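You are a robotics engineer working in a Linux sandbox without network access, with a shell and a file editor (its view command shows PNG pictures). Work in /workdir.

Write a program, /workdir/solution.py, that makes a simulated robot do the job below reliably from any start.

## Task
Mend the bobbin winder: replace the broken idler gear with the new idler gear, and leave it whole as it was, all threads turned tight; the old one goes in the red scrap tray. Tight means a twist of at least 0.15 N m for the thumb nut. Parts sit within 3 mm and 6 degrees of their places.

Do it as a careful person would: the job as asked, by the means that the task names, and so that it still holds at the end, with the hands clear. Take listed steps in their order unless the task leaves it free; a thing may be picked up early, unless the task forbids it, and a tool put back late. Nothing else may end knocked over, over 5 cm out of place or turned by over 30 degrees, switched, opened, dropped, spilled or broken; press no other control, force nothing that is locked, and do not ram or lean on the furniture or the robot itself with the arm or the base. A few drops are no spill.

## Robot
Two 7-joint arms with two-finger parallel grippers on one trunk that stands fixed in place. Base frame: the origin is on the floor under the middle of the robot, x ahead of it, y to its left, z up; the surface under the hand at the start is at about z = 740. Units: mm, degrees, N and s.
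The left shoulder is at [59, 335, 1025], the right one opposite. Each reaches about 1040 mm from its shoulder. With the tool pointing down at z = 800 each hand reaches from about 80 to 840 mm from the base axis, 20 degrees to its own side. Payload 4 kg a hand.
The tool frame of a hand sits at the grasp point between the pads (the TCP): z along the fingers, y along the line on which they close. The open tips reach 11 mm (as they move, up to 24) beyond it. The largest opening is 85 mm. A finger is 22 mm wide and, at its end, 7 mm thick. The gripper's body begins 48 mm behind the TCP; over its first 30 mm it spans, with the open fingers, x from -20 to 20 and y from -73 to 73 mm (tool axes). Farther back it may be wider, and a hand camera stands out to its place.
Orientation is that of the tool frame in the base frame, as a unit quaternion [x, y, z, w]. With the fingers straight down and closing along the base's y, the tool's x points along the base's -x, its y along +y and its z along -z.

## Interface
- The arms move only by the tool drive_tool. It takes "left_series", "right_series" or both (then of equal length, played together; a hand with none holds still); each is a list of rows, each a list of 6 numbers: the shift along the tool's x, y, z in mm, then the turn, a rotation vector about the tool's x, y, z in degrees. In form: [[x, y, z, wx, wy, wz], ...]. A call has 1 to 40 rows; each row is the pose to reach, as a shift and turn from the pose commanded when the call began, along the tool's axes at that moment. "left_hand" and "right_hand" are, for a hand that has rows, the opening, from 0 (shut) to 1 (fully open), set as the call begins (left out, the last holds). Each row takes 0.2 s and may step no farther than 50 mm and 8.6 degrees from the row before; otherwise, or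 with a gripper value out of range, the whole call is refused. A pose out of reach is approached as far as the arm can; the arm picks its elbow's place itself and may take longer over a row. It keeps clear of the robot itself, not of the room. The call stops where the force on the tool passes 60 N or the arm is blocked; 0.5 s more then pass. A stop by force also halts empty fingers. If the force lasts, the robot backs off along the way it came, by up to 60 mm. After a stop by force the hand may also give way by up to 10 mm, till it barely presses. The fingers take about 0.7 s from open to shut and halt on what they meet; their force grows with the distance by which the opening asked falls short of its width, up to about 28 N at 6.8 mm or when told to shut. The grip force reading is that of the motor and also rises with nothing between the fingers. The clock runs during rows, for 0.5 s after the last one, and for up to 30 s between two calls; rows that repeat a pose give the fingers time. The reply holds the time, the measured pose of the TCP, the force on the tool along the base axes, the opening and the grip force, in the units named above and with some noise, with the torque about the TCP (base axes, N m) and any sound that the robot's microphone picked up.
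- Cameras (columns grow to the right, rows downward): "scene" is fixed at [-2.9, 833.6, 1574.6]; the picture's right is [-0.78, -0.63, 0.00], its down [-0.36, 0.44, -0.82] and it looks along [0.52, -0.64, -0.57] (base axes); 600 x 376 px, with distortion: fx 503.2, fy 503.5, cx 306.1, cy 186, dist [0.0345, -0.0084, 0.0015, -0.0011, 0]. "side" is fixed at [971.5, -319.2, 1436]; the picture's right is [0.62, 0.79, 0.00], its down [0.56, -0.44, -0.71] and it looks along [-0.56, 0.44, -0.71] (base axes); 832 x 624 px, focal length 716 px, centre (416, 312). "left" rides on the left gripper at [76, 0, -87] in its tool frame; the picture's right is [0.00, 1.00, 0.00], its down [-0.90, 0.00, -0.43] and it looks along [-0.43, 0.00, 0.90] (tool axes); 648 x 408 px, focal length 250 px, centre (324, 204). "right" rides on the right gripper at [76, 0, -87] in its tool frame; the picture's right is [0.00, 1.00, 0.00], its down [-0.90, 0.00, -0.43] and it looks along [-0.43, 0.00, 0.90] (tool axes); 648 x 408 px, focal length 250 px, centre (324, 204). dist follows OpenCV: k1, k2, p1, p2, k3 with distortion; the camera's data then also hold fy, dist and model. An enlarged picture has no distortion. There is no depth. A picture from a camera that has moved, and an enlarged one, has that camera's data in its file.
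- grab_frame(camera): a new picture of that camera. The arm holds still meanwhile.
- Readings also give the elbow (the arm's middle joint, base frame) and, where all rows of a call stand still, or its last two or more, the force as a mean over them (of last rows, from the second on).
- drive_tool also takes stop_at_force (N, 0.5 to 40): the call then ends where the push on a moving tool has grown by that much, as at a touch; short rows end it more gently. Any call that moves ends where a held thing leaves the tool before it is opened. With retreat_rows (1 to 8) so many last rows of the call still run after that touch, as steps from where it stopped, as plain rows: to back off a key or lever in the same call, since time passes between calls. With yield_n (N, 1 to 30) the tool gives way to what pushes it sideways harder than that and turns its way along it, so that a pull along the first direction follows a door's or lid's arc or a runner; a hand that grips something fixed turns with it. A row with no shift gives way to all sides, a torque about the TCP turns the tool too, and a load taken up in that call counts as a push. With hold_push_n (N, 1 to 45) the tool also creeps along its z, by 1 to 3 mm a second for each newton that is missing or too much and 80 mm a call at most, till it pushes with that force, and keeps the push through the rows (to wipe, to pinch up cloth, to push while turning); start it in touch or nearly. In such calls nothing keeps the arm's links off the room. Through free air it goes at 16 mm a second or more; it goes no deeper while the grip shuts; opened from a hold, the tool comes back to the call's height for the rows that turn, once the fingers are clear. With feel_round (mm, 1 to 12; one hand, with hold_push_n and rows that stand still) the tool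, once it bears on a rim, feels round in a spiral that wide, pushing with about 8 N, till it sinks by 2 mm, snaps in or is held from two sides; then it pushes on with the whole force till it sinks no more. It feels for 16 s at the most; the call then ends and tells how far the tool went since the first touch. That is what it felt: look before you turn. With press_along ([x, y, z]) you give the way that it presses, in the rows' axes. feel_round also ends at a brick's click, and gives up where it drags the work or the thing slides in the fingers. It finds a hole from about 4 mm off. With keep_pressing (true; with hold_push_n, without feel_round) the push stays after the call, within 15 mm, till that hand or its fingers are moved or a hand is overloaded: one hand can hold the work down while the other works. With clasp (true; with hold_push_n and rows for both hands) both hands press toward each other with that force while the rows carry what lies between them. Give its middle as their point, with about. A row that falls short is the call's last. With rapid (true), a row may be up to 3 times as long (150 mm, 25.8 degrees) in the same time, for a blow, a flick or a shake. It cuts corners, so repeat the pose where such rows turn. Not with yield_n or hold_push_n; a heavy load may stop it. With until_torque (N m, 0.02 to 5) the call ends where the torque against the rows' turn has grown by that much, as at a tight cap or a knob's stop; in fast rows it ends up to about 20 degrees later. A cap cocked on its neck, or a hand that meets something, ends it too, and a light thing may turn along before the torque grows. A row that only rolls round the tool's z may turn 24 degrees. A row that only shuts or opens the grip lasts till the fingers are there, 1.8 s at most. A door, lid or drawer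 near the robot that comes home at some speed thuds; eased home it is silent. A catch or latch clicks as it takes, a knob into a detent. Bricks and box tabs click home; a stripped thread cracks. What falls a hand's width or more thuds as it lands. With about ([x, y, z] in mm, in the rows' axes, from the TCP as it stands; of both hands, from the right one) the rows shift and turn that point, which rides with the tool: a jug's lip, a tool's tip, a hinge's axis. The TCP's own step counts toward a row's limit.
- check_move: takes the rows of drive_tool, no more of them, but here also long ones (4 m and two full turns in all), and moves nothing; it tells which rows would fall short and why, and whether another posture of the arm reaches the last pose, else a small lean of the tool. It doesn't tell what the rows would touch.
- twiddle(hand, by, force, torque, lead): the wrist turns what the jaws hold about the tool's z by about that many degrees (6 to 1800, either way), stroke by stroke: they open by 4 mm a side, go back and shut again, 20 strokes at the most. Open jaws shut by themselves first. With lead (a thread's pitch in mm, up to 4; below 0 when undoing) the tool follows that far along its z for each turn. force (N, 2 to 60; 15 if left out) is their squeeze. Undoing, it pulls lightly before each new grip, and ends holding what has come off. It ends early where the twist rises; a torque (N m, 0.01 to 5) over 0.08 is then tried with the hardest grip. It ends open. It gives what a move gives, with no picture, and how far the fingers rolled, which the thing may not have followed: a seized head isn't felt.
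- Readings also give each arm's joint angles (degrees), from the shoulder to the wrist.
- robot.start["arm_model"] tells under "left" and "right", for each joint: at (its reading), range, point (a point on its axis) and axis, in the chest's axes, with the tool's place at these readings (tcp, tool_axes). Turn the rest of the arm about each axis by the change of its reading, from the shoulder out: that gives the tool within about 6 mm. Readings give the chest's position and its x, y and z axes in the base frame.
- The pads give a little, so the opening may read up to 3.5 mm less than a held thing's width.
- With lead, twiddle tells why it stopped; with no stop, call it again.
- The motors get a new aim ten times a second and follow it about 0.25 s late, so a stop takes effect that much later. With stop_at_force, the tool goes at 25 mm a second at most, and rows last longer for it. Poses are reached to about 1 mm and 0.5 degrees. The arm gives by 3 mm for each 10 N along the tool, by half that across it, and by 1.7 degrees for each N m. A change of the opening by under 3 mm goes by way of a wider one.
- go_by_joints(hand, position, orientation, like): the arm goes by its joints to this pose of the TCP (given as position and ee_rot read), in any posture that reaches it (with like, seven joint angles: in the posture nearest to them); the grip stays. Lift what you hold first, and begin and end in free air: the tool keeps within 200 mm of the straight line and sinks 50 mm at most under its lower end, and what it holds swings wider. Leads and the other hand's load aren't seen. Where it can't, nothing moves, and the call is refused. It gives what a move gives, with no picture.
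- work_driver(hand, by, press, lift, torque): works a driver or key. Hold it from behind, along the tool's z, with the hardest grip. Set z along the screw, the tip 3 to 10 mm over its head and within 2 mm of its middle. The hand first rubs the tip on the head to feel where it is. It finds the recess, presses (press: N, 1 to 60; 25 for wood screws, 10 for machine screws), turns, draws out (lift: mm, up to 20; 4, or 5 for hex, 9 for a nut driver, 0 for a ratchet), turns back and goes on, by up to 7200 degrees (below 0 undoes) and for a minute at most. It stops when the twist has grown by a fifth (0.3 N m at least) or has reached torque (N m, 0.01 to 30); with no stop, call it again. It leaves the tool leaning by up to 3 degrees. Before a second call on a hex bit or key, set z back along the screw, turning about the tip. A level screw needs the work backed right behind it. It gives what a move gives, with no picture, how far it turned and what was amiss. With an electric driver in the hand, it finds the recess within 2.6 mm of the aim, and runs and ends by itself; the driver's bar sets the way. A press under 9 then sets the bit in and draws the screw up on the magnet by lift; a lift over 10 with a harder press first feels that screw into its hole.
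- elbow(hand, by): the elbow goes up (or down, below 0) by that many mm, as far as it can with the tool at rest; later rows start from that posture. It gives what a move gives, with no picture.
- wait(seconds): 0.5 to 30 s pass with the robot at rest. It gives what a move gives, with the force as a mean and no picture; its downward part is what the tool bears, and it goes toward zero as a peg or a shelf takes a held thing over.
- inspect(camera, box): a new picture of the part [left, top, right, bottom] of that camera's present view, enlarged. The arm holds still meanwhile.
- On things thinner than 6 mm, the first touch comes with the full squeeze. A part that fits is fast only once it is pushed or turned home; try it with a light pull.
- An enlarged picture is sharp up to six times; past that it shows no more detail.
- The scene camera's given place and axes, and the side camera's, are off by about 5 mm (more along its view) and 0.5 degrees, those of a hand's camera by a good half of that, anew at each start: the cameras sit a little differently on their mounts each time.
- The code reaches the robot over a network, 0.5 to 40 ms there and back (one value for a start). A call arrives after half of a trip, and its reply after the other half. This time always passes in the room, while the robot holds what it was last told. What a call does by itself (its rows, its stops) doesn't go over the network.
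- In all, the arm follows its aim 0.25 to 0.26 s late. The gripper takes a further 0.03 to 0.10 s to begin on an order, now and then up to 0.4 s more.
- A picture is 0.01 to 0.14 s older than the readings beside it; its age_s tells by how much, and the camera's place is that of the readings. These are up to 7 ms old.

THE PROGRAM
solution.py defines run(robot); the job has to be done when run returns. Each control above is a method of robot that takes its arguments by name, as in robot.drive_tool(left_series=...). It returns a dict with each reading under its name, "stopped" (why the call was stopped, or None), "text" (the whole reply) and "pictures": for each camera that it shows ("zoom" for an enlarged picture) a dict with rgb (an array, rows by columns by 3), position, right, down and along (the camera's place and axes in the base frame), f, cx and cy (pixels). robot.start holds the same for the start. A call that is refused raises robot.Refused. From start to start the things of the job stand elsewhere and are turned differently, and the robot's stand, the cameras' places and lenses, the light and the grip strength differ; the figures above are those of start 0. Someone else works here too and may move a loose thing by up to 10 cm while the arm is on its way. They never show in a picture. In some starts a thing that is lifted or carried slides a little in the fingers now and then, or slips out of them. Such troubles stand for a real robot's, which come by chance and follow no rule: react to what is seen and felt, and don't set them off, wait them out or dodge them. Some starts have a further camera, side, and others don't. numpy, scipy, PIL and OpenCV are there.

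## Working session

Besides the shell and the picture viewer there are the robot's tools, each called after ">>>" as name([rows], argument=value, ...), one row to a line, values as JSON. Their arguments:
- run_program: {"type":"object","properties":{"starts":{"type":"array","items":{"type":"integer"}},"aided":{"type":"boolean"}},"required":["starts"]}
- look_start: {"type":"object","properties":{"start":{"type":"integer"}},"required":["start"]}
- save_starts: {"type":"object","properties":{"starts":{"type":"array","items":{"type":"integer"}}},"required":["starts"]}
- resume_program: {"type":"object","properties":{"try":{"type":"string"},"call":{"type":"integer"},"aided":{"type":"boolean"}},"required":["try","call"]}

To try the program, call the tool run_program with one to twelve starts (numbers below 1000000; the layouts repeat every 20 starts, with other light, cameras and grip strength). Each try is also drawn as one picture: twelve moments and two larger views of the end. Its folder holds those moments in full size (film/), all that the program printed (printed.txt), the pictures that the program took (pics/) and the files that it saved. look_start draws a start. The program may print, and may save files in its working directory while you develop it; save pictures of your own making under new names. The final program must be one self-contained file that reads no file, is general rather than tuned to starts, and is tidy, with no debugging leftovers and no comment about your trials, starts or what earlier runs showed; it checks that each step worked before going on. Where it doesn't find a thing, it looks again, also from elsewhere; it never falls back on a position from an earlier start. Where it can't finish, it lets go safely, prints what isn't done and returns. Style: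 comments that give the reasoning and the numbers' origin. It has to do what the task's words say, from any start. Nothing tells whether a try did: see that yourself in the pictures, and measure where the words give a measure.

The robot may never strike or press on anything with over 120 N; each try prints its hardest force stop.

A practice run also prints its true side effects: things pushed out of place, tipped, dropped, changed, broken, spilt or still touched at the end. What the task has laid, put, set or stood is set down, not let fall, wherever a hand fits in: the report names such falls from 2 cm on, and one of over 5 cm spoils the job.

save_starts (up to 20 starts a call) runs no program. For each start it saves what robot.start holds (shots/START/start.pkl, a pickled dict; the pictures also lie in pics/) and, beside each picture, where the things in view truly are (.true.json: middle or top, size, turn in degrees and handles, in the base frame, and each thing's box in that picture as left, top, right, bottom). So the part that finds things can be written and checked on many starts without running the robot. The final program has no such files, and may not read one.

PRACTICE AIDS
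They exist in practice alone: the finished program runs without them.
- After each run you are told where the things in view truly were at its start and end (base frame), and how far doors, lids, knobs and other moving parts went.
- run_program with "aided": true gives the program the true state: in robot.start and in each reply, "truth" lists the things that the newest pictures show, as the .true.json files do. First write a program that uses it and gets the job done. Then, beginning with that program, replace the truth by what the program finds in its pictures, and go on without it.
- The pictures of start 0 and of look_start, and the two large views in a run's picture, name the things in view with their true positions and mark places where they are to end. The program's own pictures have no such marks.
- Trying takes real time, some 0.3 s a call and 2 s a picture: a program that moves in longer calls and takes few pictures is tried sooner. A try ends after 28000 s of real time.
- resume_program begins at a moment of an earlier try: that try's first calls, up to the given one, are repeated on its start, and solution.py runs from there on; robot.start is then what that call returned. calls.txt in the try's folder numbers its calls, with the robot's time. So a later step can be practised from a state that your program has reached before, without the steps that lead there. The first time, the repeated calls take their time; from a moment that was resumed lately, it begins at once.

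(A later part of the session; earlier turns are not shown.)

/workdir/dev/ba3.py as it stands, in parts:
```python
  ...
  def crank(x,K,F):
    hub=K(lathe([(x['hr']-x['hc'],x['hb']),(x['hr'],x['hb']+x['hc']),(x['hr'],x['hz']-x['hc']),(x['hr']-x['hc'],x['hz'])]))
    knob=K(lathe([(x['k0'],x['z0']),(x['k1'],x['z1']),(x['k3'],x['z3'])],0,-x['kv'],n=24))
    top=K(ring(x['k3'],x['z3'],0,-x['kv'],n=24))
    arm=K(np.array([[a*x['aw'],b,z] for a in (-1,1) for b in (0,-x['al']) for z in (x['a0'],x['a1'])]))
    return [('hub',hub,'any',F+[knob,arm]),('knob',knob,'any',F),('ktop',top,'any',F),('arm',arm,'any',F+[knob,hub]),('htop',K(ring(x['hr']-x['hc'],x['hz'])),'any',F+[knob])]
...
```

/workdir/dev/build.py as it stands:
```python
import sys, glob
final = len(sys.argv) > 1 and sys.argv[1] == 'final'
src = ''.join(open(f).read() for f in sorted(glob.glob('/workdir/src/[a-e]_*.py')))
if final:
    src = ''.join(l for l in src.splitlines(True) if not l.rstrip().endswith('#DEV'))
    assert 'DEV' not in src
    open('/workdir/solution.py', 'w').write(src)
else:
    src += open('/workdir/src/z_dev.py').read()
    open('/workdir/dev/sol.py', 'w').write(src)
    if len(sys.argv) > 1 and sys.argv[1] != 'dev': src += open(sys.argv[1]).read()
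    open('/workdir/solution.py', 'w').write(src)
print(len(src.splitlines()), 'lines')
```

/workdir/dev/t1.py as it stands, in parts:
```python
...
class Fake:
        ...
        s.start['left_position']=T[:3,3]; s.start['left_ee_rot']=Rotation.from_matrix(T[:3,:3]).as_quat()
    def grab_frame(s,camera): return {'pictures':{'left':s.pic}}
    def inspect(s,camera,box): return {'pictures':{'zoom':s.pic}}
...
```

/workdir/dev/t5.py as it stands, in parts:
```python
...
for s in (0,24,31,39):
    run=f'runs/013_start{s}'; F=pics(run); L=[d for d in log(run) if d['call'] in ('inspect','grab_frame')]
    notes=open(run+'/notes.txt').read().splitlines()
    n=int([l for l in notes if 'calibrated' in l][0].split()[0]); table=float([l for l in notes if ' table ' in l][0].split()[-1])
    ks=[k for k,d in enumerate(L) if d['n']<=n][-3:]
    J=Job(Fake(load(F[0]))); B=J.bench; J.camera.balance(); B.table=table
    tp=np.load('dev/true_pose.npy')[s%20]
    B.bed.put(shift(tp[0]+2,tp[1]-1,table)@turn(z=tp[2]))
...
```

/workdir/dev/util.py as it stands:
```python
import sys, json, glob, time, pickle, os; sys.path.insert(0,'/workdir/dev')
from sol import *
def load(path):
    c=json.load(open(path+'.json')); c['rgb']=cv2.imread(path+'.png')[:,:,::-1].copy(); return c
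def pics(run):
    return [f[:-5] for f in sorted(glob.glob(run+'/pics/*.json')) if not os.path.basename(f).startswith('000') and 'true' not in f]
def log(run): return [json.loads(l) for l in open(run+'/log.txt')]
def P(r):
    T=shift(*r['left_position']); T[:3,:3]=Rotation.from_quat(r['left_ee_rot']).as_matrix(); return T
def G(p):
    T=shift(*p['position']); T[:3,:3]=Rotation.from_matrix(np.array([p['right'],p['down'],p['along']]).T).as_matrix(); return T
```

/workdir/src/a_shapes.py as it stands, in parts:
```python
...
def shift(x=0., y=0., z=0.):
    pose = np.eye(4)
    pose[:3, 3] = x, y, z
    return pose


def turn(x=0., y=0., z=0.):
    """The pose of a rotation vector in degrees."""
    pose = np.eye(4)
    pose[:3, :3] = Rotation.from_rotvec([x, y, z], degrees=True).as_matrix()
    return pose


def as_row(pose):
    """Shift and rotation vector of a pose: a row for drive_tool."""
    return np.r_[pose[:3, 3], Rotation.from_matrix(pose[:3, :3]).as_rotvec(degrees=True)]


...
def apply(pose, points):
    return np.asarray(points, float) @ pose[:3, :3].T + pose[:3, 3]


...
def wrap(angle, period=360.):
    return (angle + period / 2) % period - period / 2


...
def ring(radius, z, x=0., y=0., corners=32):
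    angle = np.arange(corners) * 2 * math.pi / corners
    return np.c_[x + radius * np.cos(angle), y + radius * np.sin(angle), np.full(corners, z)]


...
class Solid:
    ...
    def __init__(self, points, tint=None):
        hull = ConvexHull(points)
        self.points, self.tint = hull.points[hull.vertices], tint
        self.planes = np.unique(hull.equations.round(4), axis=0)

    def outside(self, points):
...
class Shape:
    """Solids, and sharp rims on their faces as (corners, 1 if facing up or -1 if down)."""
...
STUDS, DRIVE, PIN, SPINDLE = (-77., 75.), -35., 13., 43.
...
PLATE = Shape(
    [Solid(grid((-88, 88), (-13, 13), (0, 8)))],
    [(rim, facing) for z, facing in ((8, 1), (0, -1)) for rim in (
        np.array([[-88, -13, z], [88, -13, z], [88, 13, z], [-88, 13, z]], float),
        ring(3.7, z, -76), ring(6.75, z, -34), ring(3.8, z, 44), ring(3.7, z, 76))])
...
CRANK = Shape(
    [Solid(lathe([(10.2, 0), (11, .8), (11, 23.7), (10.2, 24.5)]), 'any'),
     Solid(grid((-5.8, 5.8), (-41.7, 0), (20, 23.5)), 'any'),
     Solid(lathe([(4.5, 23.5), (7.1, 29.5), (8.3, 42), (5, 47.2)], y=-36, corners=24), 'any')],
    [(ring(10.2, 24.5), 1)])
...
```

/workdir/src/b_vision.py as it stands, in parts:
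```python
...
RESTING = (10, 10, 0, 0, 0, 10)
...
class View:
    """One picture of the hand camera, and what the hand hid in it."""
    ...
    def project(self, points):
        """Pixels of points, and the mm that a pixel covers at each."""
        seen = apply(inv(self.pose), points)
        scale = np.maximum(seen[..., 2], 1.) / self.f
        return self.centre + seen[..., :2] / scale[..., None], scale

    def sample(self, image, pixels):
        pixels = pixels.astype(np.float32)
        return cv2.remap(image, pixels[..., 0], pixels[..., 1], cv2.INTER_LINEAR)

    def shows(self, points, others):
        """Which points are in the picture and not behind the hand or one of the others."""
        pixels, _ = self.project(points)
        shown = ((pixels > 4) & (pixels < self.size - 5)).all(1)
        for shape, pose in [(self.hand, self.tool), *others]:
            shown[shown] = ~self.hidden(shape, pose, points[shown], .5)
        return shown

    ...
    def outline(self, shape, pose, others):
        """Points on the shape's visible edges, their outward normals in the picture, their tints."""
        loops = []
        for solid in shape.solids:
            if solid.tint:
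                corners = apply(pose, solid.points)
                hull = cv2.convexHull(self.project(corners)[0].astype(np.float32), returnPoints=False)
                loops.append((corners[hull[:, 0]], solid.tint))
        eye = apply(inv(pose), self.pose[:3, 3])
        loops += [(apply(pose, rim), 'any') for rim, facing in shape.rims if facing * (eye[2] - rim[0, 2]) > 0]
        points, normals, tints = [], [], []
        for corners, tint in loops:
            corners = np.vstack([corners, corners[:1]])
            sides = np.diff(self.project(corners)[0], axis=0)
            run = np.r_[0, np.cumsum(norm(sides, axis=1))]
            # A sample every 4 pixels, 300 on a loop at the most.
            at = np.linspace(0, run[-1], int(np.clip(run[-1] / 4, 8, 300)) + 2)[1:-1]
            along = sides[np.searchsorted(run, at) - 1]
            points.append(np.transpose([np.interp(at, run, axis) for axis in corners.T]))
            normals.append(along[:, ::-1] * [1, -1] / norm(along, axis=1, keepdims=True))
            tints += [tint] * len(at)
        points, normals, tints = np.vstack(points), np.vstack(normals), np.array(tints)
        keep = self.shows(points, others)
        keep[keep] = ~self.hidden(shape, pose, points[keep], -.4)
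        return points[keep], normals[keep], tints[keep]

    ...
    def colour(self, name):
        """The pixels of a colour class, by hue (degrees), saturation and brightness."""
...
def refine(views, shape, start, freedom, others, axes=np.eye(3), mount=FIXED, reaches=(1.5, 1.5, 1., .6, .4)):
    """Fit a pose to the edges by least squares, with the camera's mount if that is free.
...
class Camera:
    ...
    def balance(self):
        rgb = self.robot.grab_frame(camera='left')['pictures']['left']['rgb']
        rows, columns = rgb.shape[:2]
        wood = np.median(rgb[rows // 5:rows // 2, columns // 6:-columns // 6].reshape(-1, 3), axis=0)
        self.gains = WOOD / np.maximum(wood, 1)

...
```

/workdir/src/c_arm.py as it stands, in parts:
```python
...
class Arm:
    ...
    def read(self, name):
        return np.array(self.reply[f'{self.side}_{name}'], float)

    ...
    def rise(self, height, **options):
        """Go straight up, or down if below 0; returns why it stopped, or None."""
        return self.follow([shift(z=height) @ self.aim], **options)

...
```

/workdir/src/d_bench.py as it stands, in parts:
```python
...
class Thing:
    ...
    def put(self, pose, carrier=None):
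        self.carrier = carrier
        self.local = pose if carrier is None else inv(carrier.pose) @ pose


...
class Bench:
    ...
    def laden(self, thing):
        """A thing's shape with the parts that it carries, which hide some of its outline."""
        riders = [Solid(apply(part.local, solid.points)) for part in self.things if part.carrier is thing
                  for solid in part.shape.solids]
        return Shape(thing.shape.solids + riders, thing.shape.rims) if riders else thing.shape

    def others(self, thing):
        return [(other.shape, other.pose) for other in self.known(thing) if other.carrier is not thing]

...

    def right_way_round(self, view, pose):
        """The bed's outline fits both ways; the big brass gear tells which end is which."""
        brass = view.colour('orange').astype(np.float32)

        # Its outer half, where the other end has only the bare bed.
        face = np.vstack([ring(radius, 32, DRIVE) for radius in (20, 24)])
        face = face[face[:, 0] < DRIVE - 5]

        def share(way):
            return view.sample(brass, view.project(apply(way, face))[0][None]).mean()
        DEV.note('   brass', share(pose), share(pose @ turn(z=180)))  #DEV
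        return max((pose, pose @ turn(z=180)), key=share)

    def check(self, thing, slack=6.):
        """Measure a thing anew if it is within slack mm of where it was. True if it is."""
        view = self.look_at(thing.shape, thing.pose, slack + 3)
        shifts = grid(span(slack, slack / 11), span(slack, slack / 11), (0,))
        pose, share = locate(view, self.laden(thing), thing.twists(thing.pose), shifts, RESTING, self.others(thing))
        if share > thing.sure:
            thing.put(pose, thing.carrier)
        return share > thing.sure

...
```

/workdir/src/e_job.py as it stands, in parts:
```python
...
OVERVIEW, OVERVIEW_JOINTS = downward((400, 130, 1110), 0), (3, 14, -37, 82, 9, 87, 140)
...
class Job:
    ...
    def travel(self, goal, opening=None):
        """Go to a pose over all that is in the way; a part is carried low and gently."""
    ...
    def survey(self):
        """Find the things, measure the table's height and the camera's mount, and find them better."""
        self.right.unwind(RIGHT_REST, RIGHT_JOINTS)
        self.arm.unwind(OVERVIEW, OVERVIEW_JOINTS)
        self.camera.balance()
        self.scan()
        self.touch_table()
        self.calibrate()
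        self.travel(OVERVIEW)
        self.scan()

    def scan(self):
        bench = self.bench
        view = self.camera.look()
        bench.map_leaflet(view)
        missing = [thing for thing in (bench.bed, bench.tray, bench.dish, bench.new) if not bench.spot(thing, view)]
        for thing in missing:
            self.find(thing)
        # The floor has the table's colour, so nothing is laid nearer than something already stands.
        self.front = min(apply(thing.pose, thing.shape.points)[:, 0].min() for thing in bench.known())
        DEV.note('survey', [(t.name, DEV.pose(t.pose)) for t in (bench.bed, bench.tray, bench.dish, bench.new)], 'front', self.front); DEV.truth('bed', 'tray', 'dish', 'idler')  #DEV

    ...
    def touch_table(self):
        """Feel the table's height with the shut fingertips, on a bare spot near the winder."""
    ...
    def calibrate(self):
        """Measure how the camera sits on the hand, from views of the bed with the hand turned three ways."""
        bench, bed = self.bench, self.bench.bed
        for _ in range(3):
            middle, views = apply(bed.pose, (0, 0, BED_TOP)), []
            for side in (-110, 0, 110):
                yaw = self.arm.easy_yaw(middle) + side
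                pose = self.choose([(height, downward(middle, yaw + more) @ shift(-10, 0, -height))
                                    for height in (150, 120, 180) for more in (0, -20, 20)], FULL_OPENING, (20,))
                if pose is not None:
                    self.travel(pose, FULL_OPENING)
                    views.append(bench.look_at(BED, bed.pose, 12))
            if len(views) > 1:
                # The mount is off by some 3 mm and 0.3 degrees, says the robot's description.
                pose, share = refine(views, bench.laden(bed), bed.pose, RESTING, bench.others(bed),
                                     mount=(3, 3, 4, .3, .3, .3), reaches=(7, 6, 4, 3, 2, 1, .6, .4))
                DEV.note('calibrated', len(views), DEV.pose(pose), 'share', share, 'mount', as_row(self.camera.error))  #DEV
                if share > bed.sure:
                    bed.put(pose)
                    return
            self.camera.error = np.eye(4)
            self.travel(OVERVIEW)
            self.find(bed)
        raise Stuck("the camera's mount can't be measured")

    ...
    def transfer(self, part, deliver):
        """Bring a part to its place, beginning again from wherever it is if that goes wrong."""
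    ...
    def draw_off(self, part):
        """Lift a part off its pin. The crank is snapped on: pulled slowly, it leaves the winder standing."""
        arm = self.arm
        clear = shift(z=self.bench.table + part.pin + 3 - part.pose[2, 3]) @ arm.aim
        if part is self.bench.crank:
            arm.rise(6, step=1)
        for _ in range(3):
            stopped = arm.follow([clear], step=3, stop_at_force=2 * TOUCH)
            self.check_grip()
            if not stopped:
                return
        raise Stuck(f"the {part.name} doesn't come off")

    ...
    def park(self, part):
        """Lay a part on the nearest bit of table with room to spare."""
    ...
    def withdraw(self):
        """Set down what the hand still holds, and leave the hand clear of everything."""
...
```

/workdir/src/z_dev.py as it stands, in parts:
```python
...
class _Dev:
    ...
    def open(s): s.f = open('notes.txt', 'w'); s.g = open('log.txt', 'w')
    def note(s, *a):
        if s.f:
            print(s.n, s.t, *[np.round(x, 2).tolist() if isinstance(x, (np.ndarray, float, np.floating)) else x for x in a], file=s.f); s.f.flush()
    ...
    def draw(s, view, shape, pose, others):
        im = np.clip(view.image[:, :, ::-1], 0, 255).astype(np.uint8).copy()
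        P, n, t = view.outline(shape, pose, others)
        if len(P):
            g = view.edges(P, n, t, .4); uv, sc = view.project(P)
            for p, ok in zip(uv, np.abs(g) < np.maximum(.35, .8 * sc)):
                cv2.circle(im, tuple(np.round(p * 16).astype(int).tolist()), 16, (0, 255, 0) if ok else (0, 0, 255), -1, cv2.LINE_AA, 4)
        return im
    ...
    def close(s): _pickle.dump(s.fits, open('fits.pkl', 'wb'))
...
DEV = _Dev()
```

View /workdir/v/m.jpg

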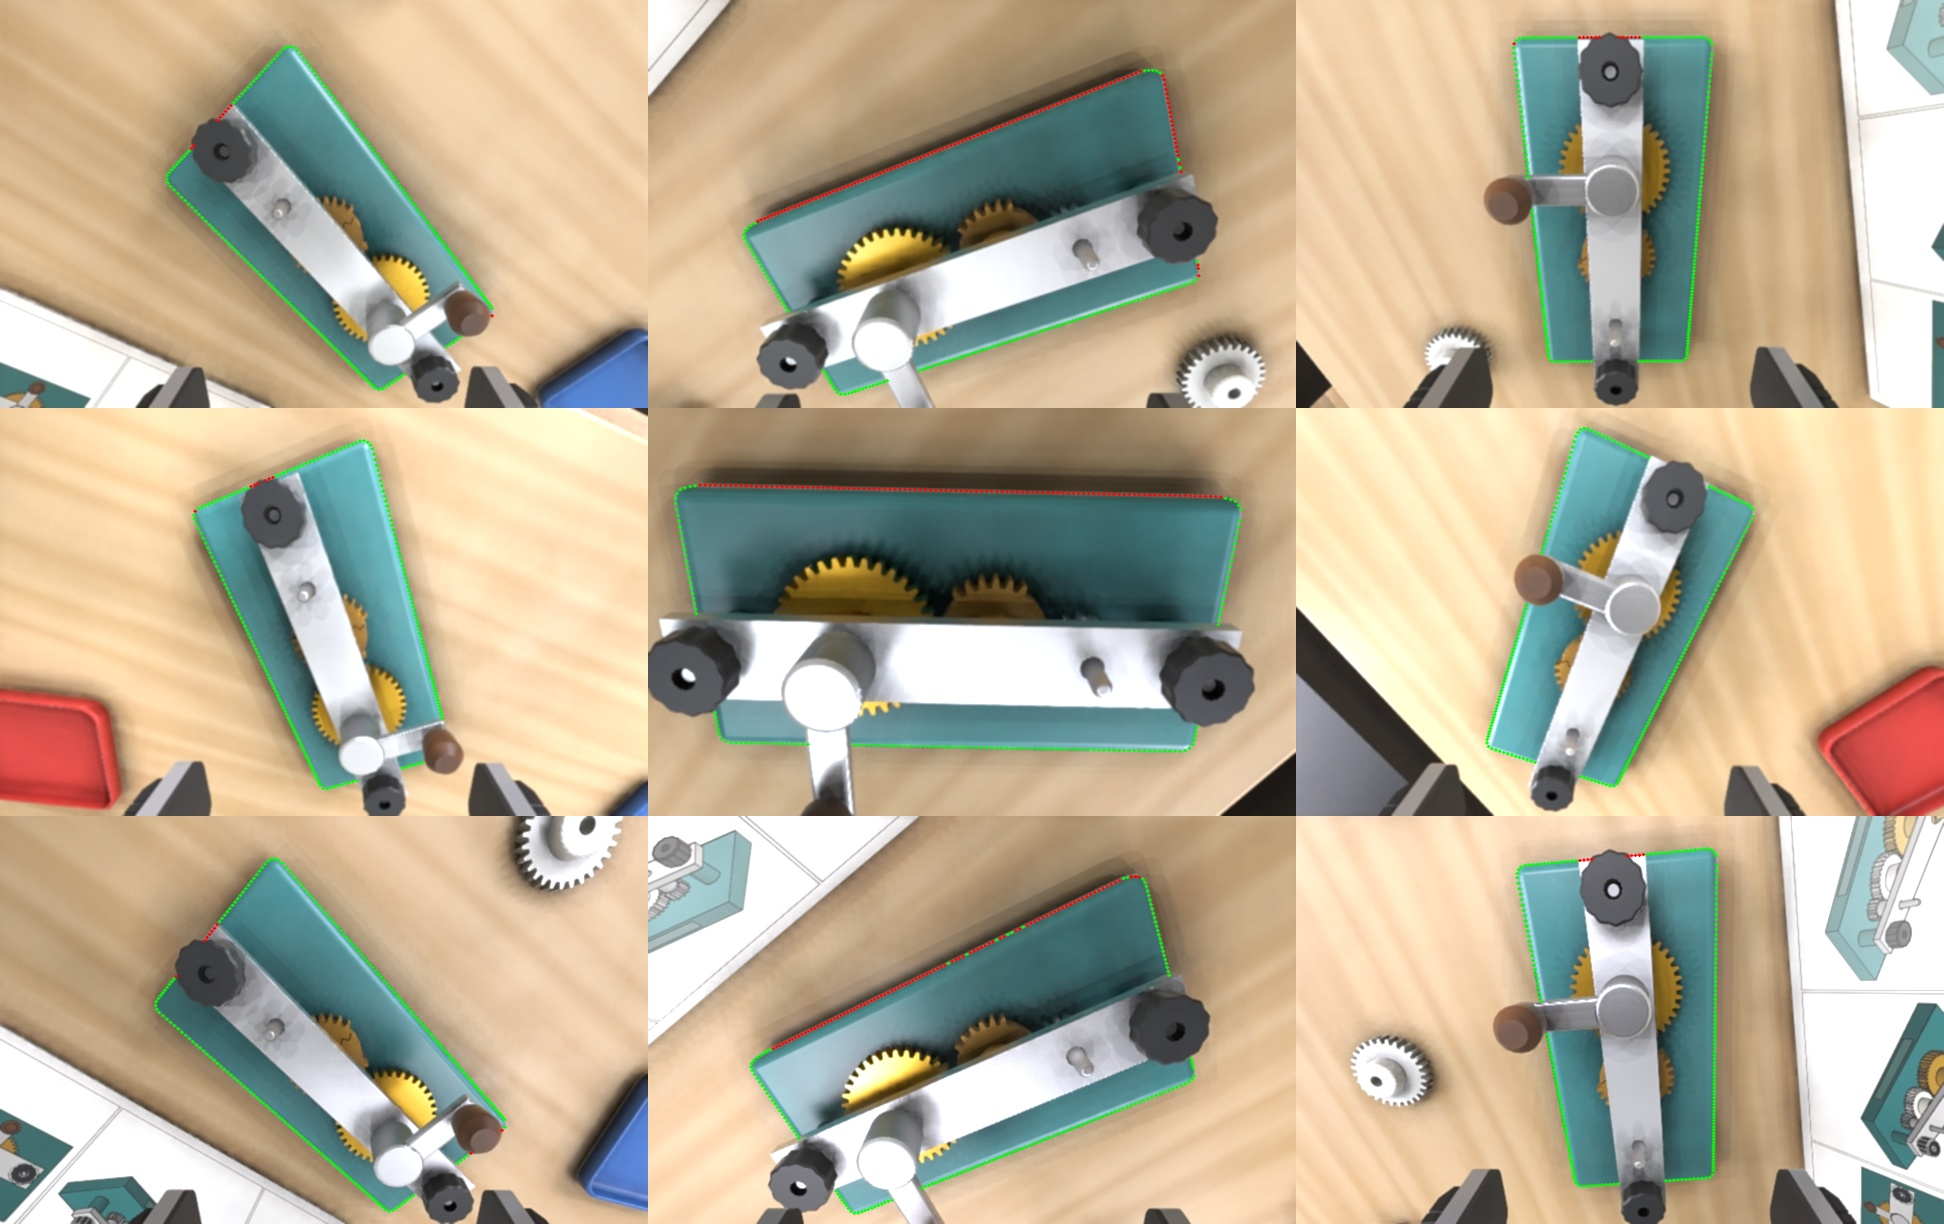

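```bash
cd /workdir && cat > dev/t6.py <<'E'
import sys; sys.path.insert(0,'/workdir/dev')
from util import *
from t1 import Fake
ims=[]
for s in (0,24,31,39):
    run=f'runs/013_start{s}'; F=pics(run); L=[d for d in log(run) if d['call'] in ('inspect','grab_frame')]
    notes=open(run+'/notes.txt').read().splitlines()
    n=int([l for l in notes if 'calibrated' in l][0].split()[0]); table=float([l for l in notes if ' table ' in l][0].split()[-1])
    ks=[k for k,d in enumerate(L) if d['n']<=n][-3:]
    J=Job(Fake(load(F[0]))); B=J.bench; J.camera.balance(); B.table=table
    tp=np.load('dev/true_pose.npy')[s%20]
    B.bed.put(shift(tp[0]+2,tp[1]-1,table)@turn(z=tp[2]))
    views=[View(load(F[k]),J.camera,85) for k in ks]
    pose,sh=refine(views,B.laden(B.bed),B.bed.pose,RESTING,B.others(B.bed),mount=(3,3,4,.3,.3,.3),reaches=(7,6,4,3,2,1,.6,.4)); B.bed.put(pose)
    v=views[1]; P_,N,T=v.outline(B.laden(B.bed),pose,B.others(B.bed)); loc=apply(inv(pose),P_)
    sel=(loc[:,1]>40)&(abs(loc[:,0])<60); print(s,'z',loc[sel,2].mean().round(1),'eye',apply(inv(pose),v.pose[:3,3]).round())
    uv,sc=v.project(P_[sel]); mm=np.arange(-6,4.1,.5)
    lines=uv[:,None]+(mm[None,:]/sc[:,None])[...,None]*N[sel][:,None]
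    c=v.sample(v.image,lines).mean(0)
    print(' mm ',mm); print(' R',c[:,0].round().astype(int)); print(' G',c[:,1].round().astype(int)); print(' chroma',(100*(c[:,1]-c[:,0])/(c[:,1]+c[:,0]+20)).round().astype(int))
    x,y=uv[len(uv)//2].astype(int); ims.append(cv2.resize(load(F[ks[1]])['rgb'][max(0,y-30):max(0,y-30)+60,x-40:x+40,::-1],None,fx=5,fy=5,interpolation=cv2.INTER_CUBIC))
cv2.imwrite('v/m.jpg',np.hstack(ims))
E
python3 -c "
import numpy as np; np.set_printoptions(linewidth=200); exec(open('dev/t6.py').read())"
```

```text
0 z 7.4 eye [ 25.  69. 228.]
 mm  [-6.  -5.5 -5.  -4.5 -4.  -3.5 -3.  -2.5 -2.  -1.5 -1.  -0.5  0.   0.5  1.   1.5  2.   2.5  3.   3.5  4. ]
 R [ 82  77  75  73  71  70  69  67  66  69  81 101 110  95  68  57  58  63  69  75  82]
 G [125 122 122 121 120 120 118 114 109 106 108 117 117  95  64  50  49  54  59  64  70]
 chroma [19 21 22 23 23 24 24 24 22 19 13  7  3  0 -3 -5 -7 -7 -7 -7 -7]
24 z 7.4 eye [  5.  65. 225.]
 mm  [-6.  -5.5 -5.  -4.5 -4.  -3.5 -3.  -2.5 -2.  -1.5 -1.  -0.5  0.   0.5  1.   1.5  2.   2.5  3.   3.5  4. ]
 R [ 65  64  63  62  60  58  58  56  54  55  66  89 102  85  62  56  57  58  58  57  57]
 G [110 110 110 109 107 106 105 101  95  91  92 102 105  82  55  48  48  49  48  48  48]
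 chroma [23 24 24 25 25 26 26 25 24 21 15  6  1 -2 -5 -7 -7 -7 -7 -7 -7]
31 z 7.4 eye [ 28.  65. 222.]
 mm  [-6.  -5.5 -5.  -4.5 -4.  -3.5 -3.  -2.5 -2.  -1.5 -1.  -0.5  0.   0.5  1.   1.5  2.   2.5  3.   3.5  4. ]
 R [ 99  90  82  79  76  74  74  72  70  70  76  97 121 112  79  65  68  76  84  93 103]
 G [142 136 131 130 129 127 128 124 118 113 111 121 132 114  75  58  60  66  74  81  90]
 chroma [17 19 21 22 23 24 24 24 23 21 17 10  4  1 -2 -5 -6 -6 -6 -6 -6]
39 z 7.4 eye [  3.  69. 224.]
 mm  [-6.  -5.5 -5.  -4.5 -4.  -3.5 -3.  -2.5 -2.  -1.5 -1.  -0.5  0.   0.5  1.   1.5  2.   2.5  3.   3.5  4. ]
 R [ 78  77  77  78  78  77  78  77  74  72  75  92 118 118  88  73  75  77  78  78  78]
 G [128 128 128 130 130 130 133 131 126 121 118 123 136 125  87  65  65  66  66  67  66]
 chroma [22 23 23 23 23 24 24 24 23 23 20 13  6  3 -1 -5 -7 -7 -7 -7 -7]
```

View /workdir/v/m.jpg

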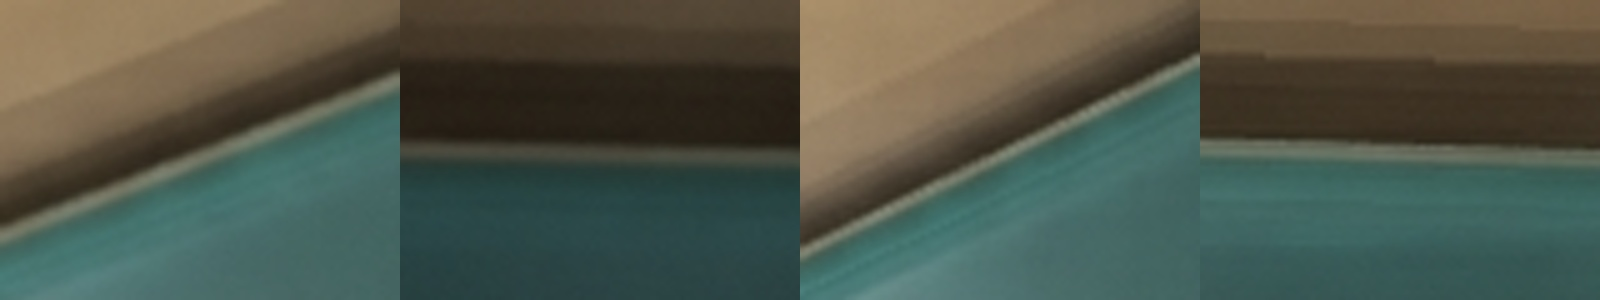

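```bash
cd /workdir && cat > dev/t7.py <<'E'
import sys; sys.path.insert(0,'/workdir/dev')
from util import *
rows=[]
for run in sorted(glob.glob('runs/011*')+glob.glob('runs/013*')):
    F=pics(run); fits=pickle.load(open(run+'/fits.pkl','rb'))
    for f in fits:
        if not f['shape'].startswith('BED') or f['best'][1]<.5: continue
        cam=type('C',(),dict(gains=f['gains'],error=f['error'])); v=View(load(F[f['k']-1]),cam,f['opening']); pose=f['best'][0]
        eye=apply(inv(pose),v.pose[:3,3])
        for ax,half,L in ((1,47.72,80),(0,94.66,35)):
            for sg in (1,-1):
                if sg*eye[ax]<half: continue
                p=np.zeros((20,3)); p[:,ax]=sg*half; p[:,1-ax]=np.linspace(-L,L,20); p[:,2]=12.4
                W=apply(pose,p); ok=v.shows(W,[])
                if ok.sum()<8: continue
                ang=np.degrees(np.arcsin((sg*eye[ax]-half)/norm(eye-p[ok],axis=1))).mean()
                def gr(q):
                    c=np.median(v.sample(v.image,v.project(apply(pose,q[ok]))[0][None])[0],0); return c[1]-c[0]
                top=p.copy(); top[:,ax]=sg*(half-1.3); top[:,2]=20.6
                out=p.copy(); out[:,ax]=sg*(half+2); out[:,2]=2
                rows.append((ang,gr(top),gr(p),gr(out),v.project(W)[1].mean()))
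rows=np.array(sorted(rows))
for a in range(2,40,2):
    r=rows[(rows[:,0]>=a)&(rows[:,0]<a+2)]
    if len(r): print(a,len(r),np.median(r[:,1:],0).round(1),((r[:,2]-r[:,3])/(r[:,1]-r[:,3])).round(1)[:12])
E
python3 dev/t7.py
```

```text
2 4 [ 77.2  37.3 -24.2   0.6] [0.6 0.6 0.6 0.6]
4 1 [50.1 28.  -8.2  0.4] [0.6]
6 26 [ 62.   11.  -17.3   0.3] [0.9 0.3 0.4 0.3 0.4 0.3 0.3 0.4 0.3 0.4 0.4 0.3]
8 20 [ 51.8   9.4 -12.    0.3] [0.3 0.3 0.4 0.3 0.3 0.3 0.4 0.3 0.4 0.9 0.3 0.3]
10 1 [ 65.5  15.2 -20.8   0.5] [0.4]
12 3 [ 62.8  21.2 -34.6   0.5] [0.3 0.4 1.1]
14 3 [ 92.9  48.  -24.5   0.6] [0.5 0.6 0.6]
20 3 [ 54.4  28.4 -19.1   0.6] [0.6 0.6 0.7]
32 3 [ 68.4  37.4 -22.2   0.6] [0.8 0.6 0.7]
```

```bash
cd /workdir && cat > dev/ed.py <<'E'
def sub(path, old, new):
    path='/workdir/src/'+{'a':'a_shapes','b':'b_vision','c':'c_arm','d':'d_bench','e':'e_job','z':'z_dev'}[path]+'.py'
    s=open(path).read(); assert s.count(old)==1, (path, old, s.count(old))
    open(path,'w').write(s.replace(old,new))
def between(path, start, end, new):
    path='/workdir/src/'+{'a':'a_shapes','b':'b_vision','c':'c_arm','d':'d_bench','e':'e_job','z':'z_dev'}[path]+'.py'
    s=open(path).read(); a=s.index(start); b=s.index(end,a) if end else len(s)
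    open(path,'w').write(s[:a]+new+s[b:])
E
python3 - <<'E'
import sys; sys.path.insert(0,'/workdir/dev')
from ed import *
sub('a','''        self.planes = np.unique(hull.equations.round(4), axis=0)
''','''        self.faces, self.normals = hull.points[hull.simplices], hull.equations[:, :3]
        self.planes = np.unique(hull.equations.round(4), axis=0)

    def showing(self, eye):
        """The corners of the silhouette. A glossy teal face loses its colour when seen at under 14 degrees."""
        if self.tint != 'teal':
            return self.points
        rays = eye - self.faces.mean(1)
        return self.faces[(rays * self.normals).sum(1) > math.sin(math.radians(14)) * norm(rays, axis=1)].reshape(-1, 3)
''')
sub('b','''        loops = []
        for solid in shape.solids:
            if solid.tint:
                corners = apply(pose, solid.points)
''','''        loops, eye = [], apply(inv(pose), self.pose[:3, 3])
        for solid in shape.solids:
            if solid.tint:
                corners = apply(pose, solid.showing(eye))
''')
sub('b','''        eye = apply(inv(pose), self.pose[:3, 3])
        loops +=''','''        loops +=''')
between('d','    def right_way_round','    def check(','''    def right_way_round(self, view, pose):
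        """The bed's outline fits both ways; the big drive gear covers the teal at one end only."""
        teal = view.colour('teal').astype(np.float32)
        face = np.vstack([ring(radius, 32, DRIVE) for radius in (20, 24)])
        face = face[face[:, 0] < DRIVE - 5]

        def bare(way):
            return view.sample(teal, view.project(apply(way, face))[0][None]).mean()
        DEV.note('   brass', bare(pose), bare(pose @ turn(z=180)))  #DEV
        return min((pose, pose @ turn(z=180)), key=bare)

''')
E
python3 dev/build.py; cat > dev/t5.py <<'E'
import sys; sys.path.insert(0,'/workdir/dev')
from util import *
from t1 import Fake
ims=[]
for s in (0,24,31,39):
    run=f'runs/013_start{s}'; F=pics(run); L=[d for d in log(run) if d['call'] in ('inspect','grab_frame')]
    notes=open(run+'/notes.txt').read().splitlines()
    n=int([l for l in notes if 'calibrated' in l][0].split()[0]); table=float([l for l in notes if ' table ' in l][0].split()[-1])
    ks=[k for k,d in enumerate(L) if d['n']<=n][-3:]
    fits=pickle.load(open(run+'/fits.pkl','rb'))
    for mode in (0,1):
        J=Job(Fake(load(F[0]))); B=J.bench; J.camera.balance(); B.table=table
        tp=np.load('dev/true_pose.npy')[s%20]
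        B.bed.put(shift(tp[0]+2,tp[1]-1,table)@turn(z=tp[2]))
        views=[View(load(F[k]),J.camera,85) for k in ks]
        sh_=B.laden(B.bed)
        if mode: sh_=Shape(sh_.solids,[(apply(B.plate.seat,r),f) for r,f in PLATE.rims[:1]])
        pose,sh=refine(views,sh_,B.bed.pose,RESTING,B.others(B.bed),mount=(3,3,4,.3,.3,.3),reaches=(7,6,4,3,2,1,.6,.4)); B.bed.put(pose)
        print(s,mode,DEV.pose(pose),tp.round(1),round(sh,2),as_row(J.camera.error).round(2))
        ims+=[DEV.draw(v,sh_,pose,B.others(B.bed)) for v in views]
        for f in fits:
            if f['shape'] in('BED+','CRANK'):
                v=View(load(F[f['k']-1]),J.camera,f['opening'])
                if f['shape']=='BED+':
                    p,sh=refine([v],B.laden(B.bed),pose,RESTING,[]); print('     bed',(inv(pose)@p)[:2,3].round(2),round(sh,2),'way',[round(float(v.sample(v.colour('teal').astype(np.float32),v.project(apply(w,(lambda f:f[f[:,0]<DRIVE-5])(np.vstack([ring(r,32,DRIVE) for r in (20,24)]))))[0][None]).mean()),2) for w in (p,p@turn(z=180))])
                else:
                    p,sh=refine([v],CRANK,pose@B.crank.seat,(2,2,.1,.1,.1,5),[]); print('     crank',(inv(pose@B.crank.seat)@p)[:3,3].round(2),round(sh,2),'in tool',(inv(v.tool)@p)[:2,3].round(2))
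cv2.imwrite('v/m.jpg',np.vstack([np.hstack(ims[r:r+3]) for r in range(0,12,3)]))
E
python3 dev/t5.py
```

```text
1376 lines
0 0 (548.7 115.6 740.8 | -105.5 t0.0) [ 548.8  115.1 -105.3] 0.83 [ 0.45 -1.69  0.46  0.05  0.23  0.09]
     bed [-0.21  1.23] 0.78 way [0.0, 0.38]
     bed [-0.12  0.76] 0.78 way [0.0, 0.38]
     bed [-0.53  0.13] 0.87 way [0.0, 0.38]
     crank [-0.33  0.5  -0.02] 0.85 in tool [0.84 0.54]
     crank [-0.72  0.48 -0.01] 0.8 in tool [-0.6 -0.2]
0 1 (548.7 115.6 740.8 | -105.5 t0.0) [ 548.8  115.1 -105.3] 0.78 [ 1.   -0.61  0.62  0.33  0.11  0.03]
     bed [ 0.52 -0.13] 0.78 way [0.0, 0.38]
     bed [ 0.61 -0.58] 0.78 way [0.0, 0.39]
     bed [-0.62  0.01] 0.81 way [0.0, 0.38]
     crank [-0.16  0.18 -0.02] 0.84 in tool [0.55 0.74]
     crank [-0.47 -0.06  0.  ] 0.78 in tool [-1.1   0.08]
24 0 (349.6 112.8 740.7 | -142.3 t0.0) [ 350.3  113.1 -142.2] 0.97 [ 2.73 -1.24  6.02 -0.18 -0.22 -0.09]
     bed [-0.19 -0.04] 0.96 way [0.0, 0.43]
     bed [-0.35 -0.02] 0.96 way [0.0, 0.42]
     bed [-0.05 -0.08] 0.99 way [0.0, 0.38]
     crank [-0.1   0.45 -0.03] 0.8 in tool [1.16 1.8 ]
     crank [-0.08  0.84 -0.02] 0.78 in tool [ 3.05 -0.14]
24 1 (349.6 112.9 740.7 | -142.3 t0.0) [ 350.3  113.1 -142.2] 0.74 [ 2.62  0.42  6.18  0.22 -0.2  -0.11]
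     bed [ 1.16 -0.92] 0.95 way [0.0, 0.42]
     bed [ 0.98 -0.91] 0.97 way [0.0, 0.41]
     bed [ 0.02 -0.23] 0.96 way [0.0, 0.38]
     crank [-0.11 -0.06 -0.02] 0.78 in tool [0.61 1.78]
     crank [-0.1   0.02 -0.02] 0.76 in tool [ 2.19 -0.16]
31 0 (658.6 59.7 740.2 | -102.0 t0.0) [ 658.7   59.4 -101.7] 0.93 [-0.33 -1.55  6.17  0.28  0.15  0.07]
     bed [ 0.7  -1.02] 0.74 way [0.0, 0.46]
     bed [ 0.86 -0.74] 0.75 way [0.0, 0.46]
     bed [ 0.16 -0.14] 0.98 way [0.0, 0.36]
     crank [-0.01  0.22 -0.  ] 0.86 in tool [-1.33  1.97]
     crank [-0.21  0.42 -0.02] 0.86 in tool [-0.33 -0.15]
31 1 (658.7 59.7 740.2 | -102.0 t0.0) [ 658.7   59.4 -101.7] 0.91 [ 0.07 -1.24  6.24  0.38  0.06  0.03]
     bed [ 1.01 -1.73] 0.73 way [0.0, 0.46]
     bed [ 1.21 -1.46] 0.74 way [0.0, 0.46]
     bed [ 0.16 -0.17] 0.95 way [0.0, 0.36]
     crank [ 0.15  0.12 -0.01] 0.86 in tool [-1.36  2.14]
     crank [-0.05  0.27 -0.02] 0.85 in tool [-0.4   0.02]
39 0 (534.7 119.4 739.9 | -128.0 t0.0) [ 535.1  119.1 -127.7] 0.79 [ 3.31 -0.53  5.02  0.19 -0.04 -0.03]
     bed [0.83 0.81] 0.79 way [0.0, 0.38]
     bed [0.81 0.84] 0.8 way [0.0, 0.38]
     bed [-0.4  -0.16] 0.87 way [0.0, 0.38]
     crank [-0.11  0.13 -0.02] 0.86 in tool [-0.83  2.49]
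     crank [ 0.03  0.19 -0.02] 0.87 in tool [-0.79  0.21]
39 1 (534.7 119.4 739.9 | -128.0 t0.0) [ 535.1  119.1 -127.7] 0.88 [ 3.14  0.03  5.05  0.32 -0.   -0.01]
     bed [1.08 0.16] 0.79 way [0.0, 0.38]
     bed [1.07 0.21] 0.8 way [0.0, 0.38]
     bed [-0.29 -0.24] 0.9 way [0.0, 0.38]
     crank [-0.18 -0.02 -0.02] 0.86 in tool [-0.98  2.4 ]
     crank [-0.09 -0.1  -0.02] 0.87 in tool [-1.07  0.07]
```

```bash
cd /workdir && python3 - <<'E'
import sys; sys.path.insert(0,'/workdir/dev')
from ed import *
sub('e','''        bench, bed = self.bench, self.bench.bed
        for _ in range(3):
            middle, views''','''        bench, bed = self.bench, self.bench.bed
        # The plate's top edge lies 32 mm over the bed's, which tells the camera's tilt from its shift.
        shape = Shape(bench.laden(bed).solids, [(apply(bench.plate.seat, PLATE.rims[0][0]), 1)])
        for _ in range(3):
            middle, views''')
sub('e','refine(views, bench.laden(bed), bed.pose,','refine(views, shape, bed.pose,')
sub('e','''        self.scan()
        self.touch_table()''','''        loose = self.bench.tray, self.bench.dish, self.bench.new
        self.scan(self.bench.bed, *loose)
        self.touch_table()''')
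sub('e','''        self.travel(OVERVIEW)
        self.scan()
''','''        self.travel(OVERVIEW)
        self.scan(*loose)
''')
sub('e','def scan(self):','def scan(self, *things):')
sub('e','[thing for thing in (bench.bed, bench.tray, bench.dish, bench.new) if not bench.spot','[thing for thing in things if not bench.spot')
sub('e','arm.rise(6, step=1)','arm.rise(8, step=1)')
E
cat > dev/x3.py <<'E'


def run(robot):
    robot = DEV.wrap(robot)
    job = Job(robot); B = job.bench
    def away(part):
        here = part.pose[:2, 3]
        far = job.places_near
        job.places_near = lambda h: [(abs(norm(p - here) - 130) * .2, p) for c, p in far(h)]
        try: job.park(part)
        finally: del job.places_near
    try:
        job.survey()
        for name, part, how in (('gear', B.new, away), ('crank', B.crank, job.park), ('gear', B.new, away), ('crank', B.crank, job.mount)):
            DEV.note('STEP', name)
            job.transfer(part, how)
    except Exception:
        import traceback; DEV.note('CRASH', traceback.format_exc()[-300:]); print('CRASH')
    job.withdraw(); DEV.note('END')
    DEV.close()
E
python3 dev/build.py dev/x3.py; cat > dev/ev.py <<'E'
"""unexpected moves in aided runs: things that moved while not in the fingers, or moved in the fingers"""
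import sys; sys.path.insert(0,'/workdir/dev')
from util import *
for run in sorted(glob.glob(f'/workdir/runs/{sys.argv[1]}*')):
    print('==',run.split('/')[-1]); last={}; M=None; grip=False
    for d in log(run):
        r=d['r']; M0,g0=M,grip
        if 'left_position' in r: M=P(r); grip=r['left_grasp_force']>10 and r['left_opening']>5
        names=[t['name'] for t in r.get('truth',[])]
        for t in r.get('truth',[]):
            if 'centre' not in t or names.count(t['name'])>1: continue
            c=np.array(t['centre'],float); loc=apply(inv(M),c) if M is not None else None
            if t['name'] in last:
                c0,loc0,n0,gg,t0=last[t['name']]
                held=gg and loc0 is not None and norm(loc0)<50
                if held and grip and d['n']-n0<3:
                    if norm(loc-loc0)>2 and 'hold_push_n' not in d['kw']: print(' ',d['n'],r.get('time'),'IN HAND',t['name'],(loc-loc0).round(1),'tilt',t0['tilt'],t['tilt'])
                elif norm(c-c0)>4 and not (grip and norm(loc)<50) and t['name'] not in ('drive gear','spindle gear'): print(' ',n0,d['n'],r.get('time'),'DROP' if held else 'MOVED',t['name'],c0,c,'yaw',t0['yaw'],t['yaw'],'tilt',t0['tilt'],t['tilt'],'tcp',M[:3,3].round())
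            last[t['name']]=(c,loc,d['n'],grip,t)
E
```

```text
1399 lines
```

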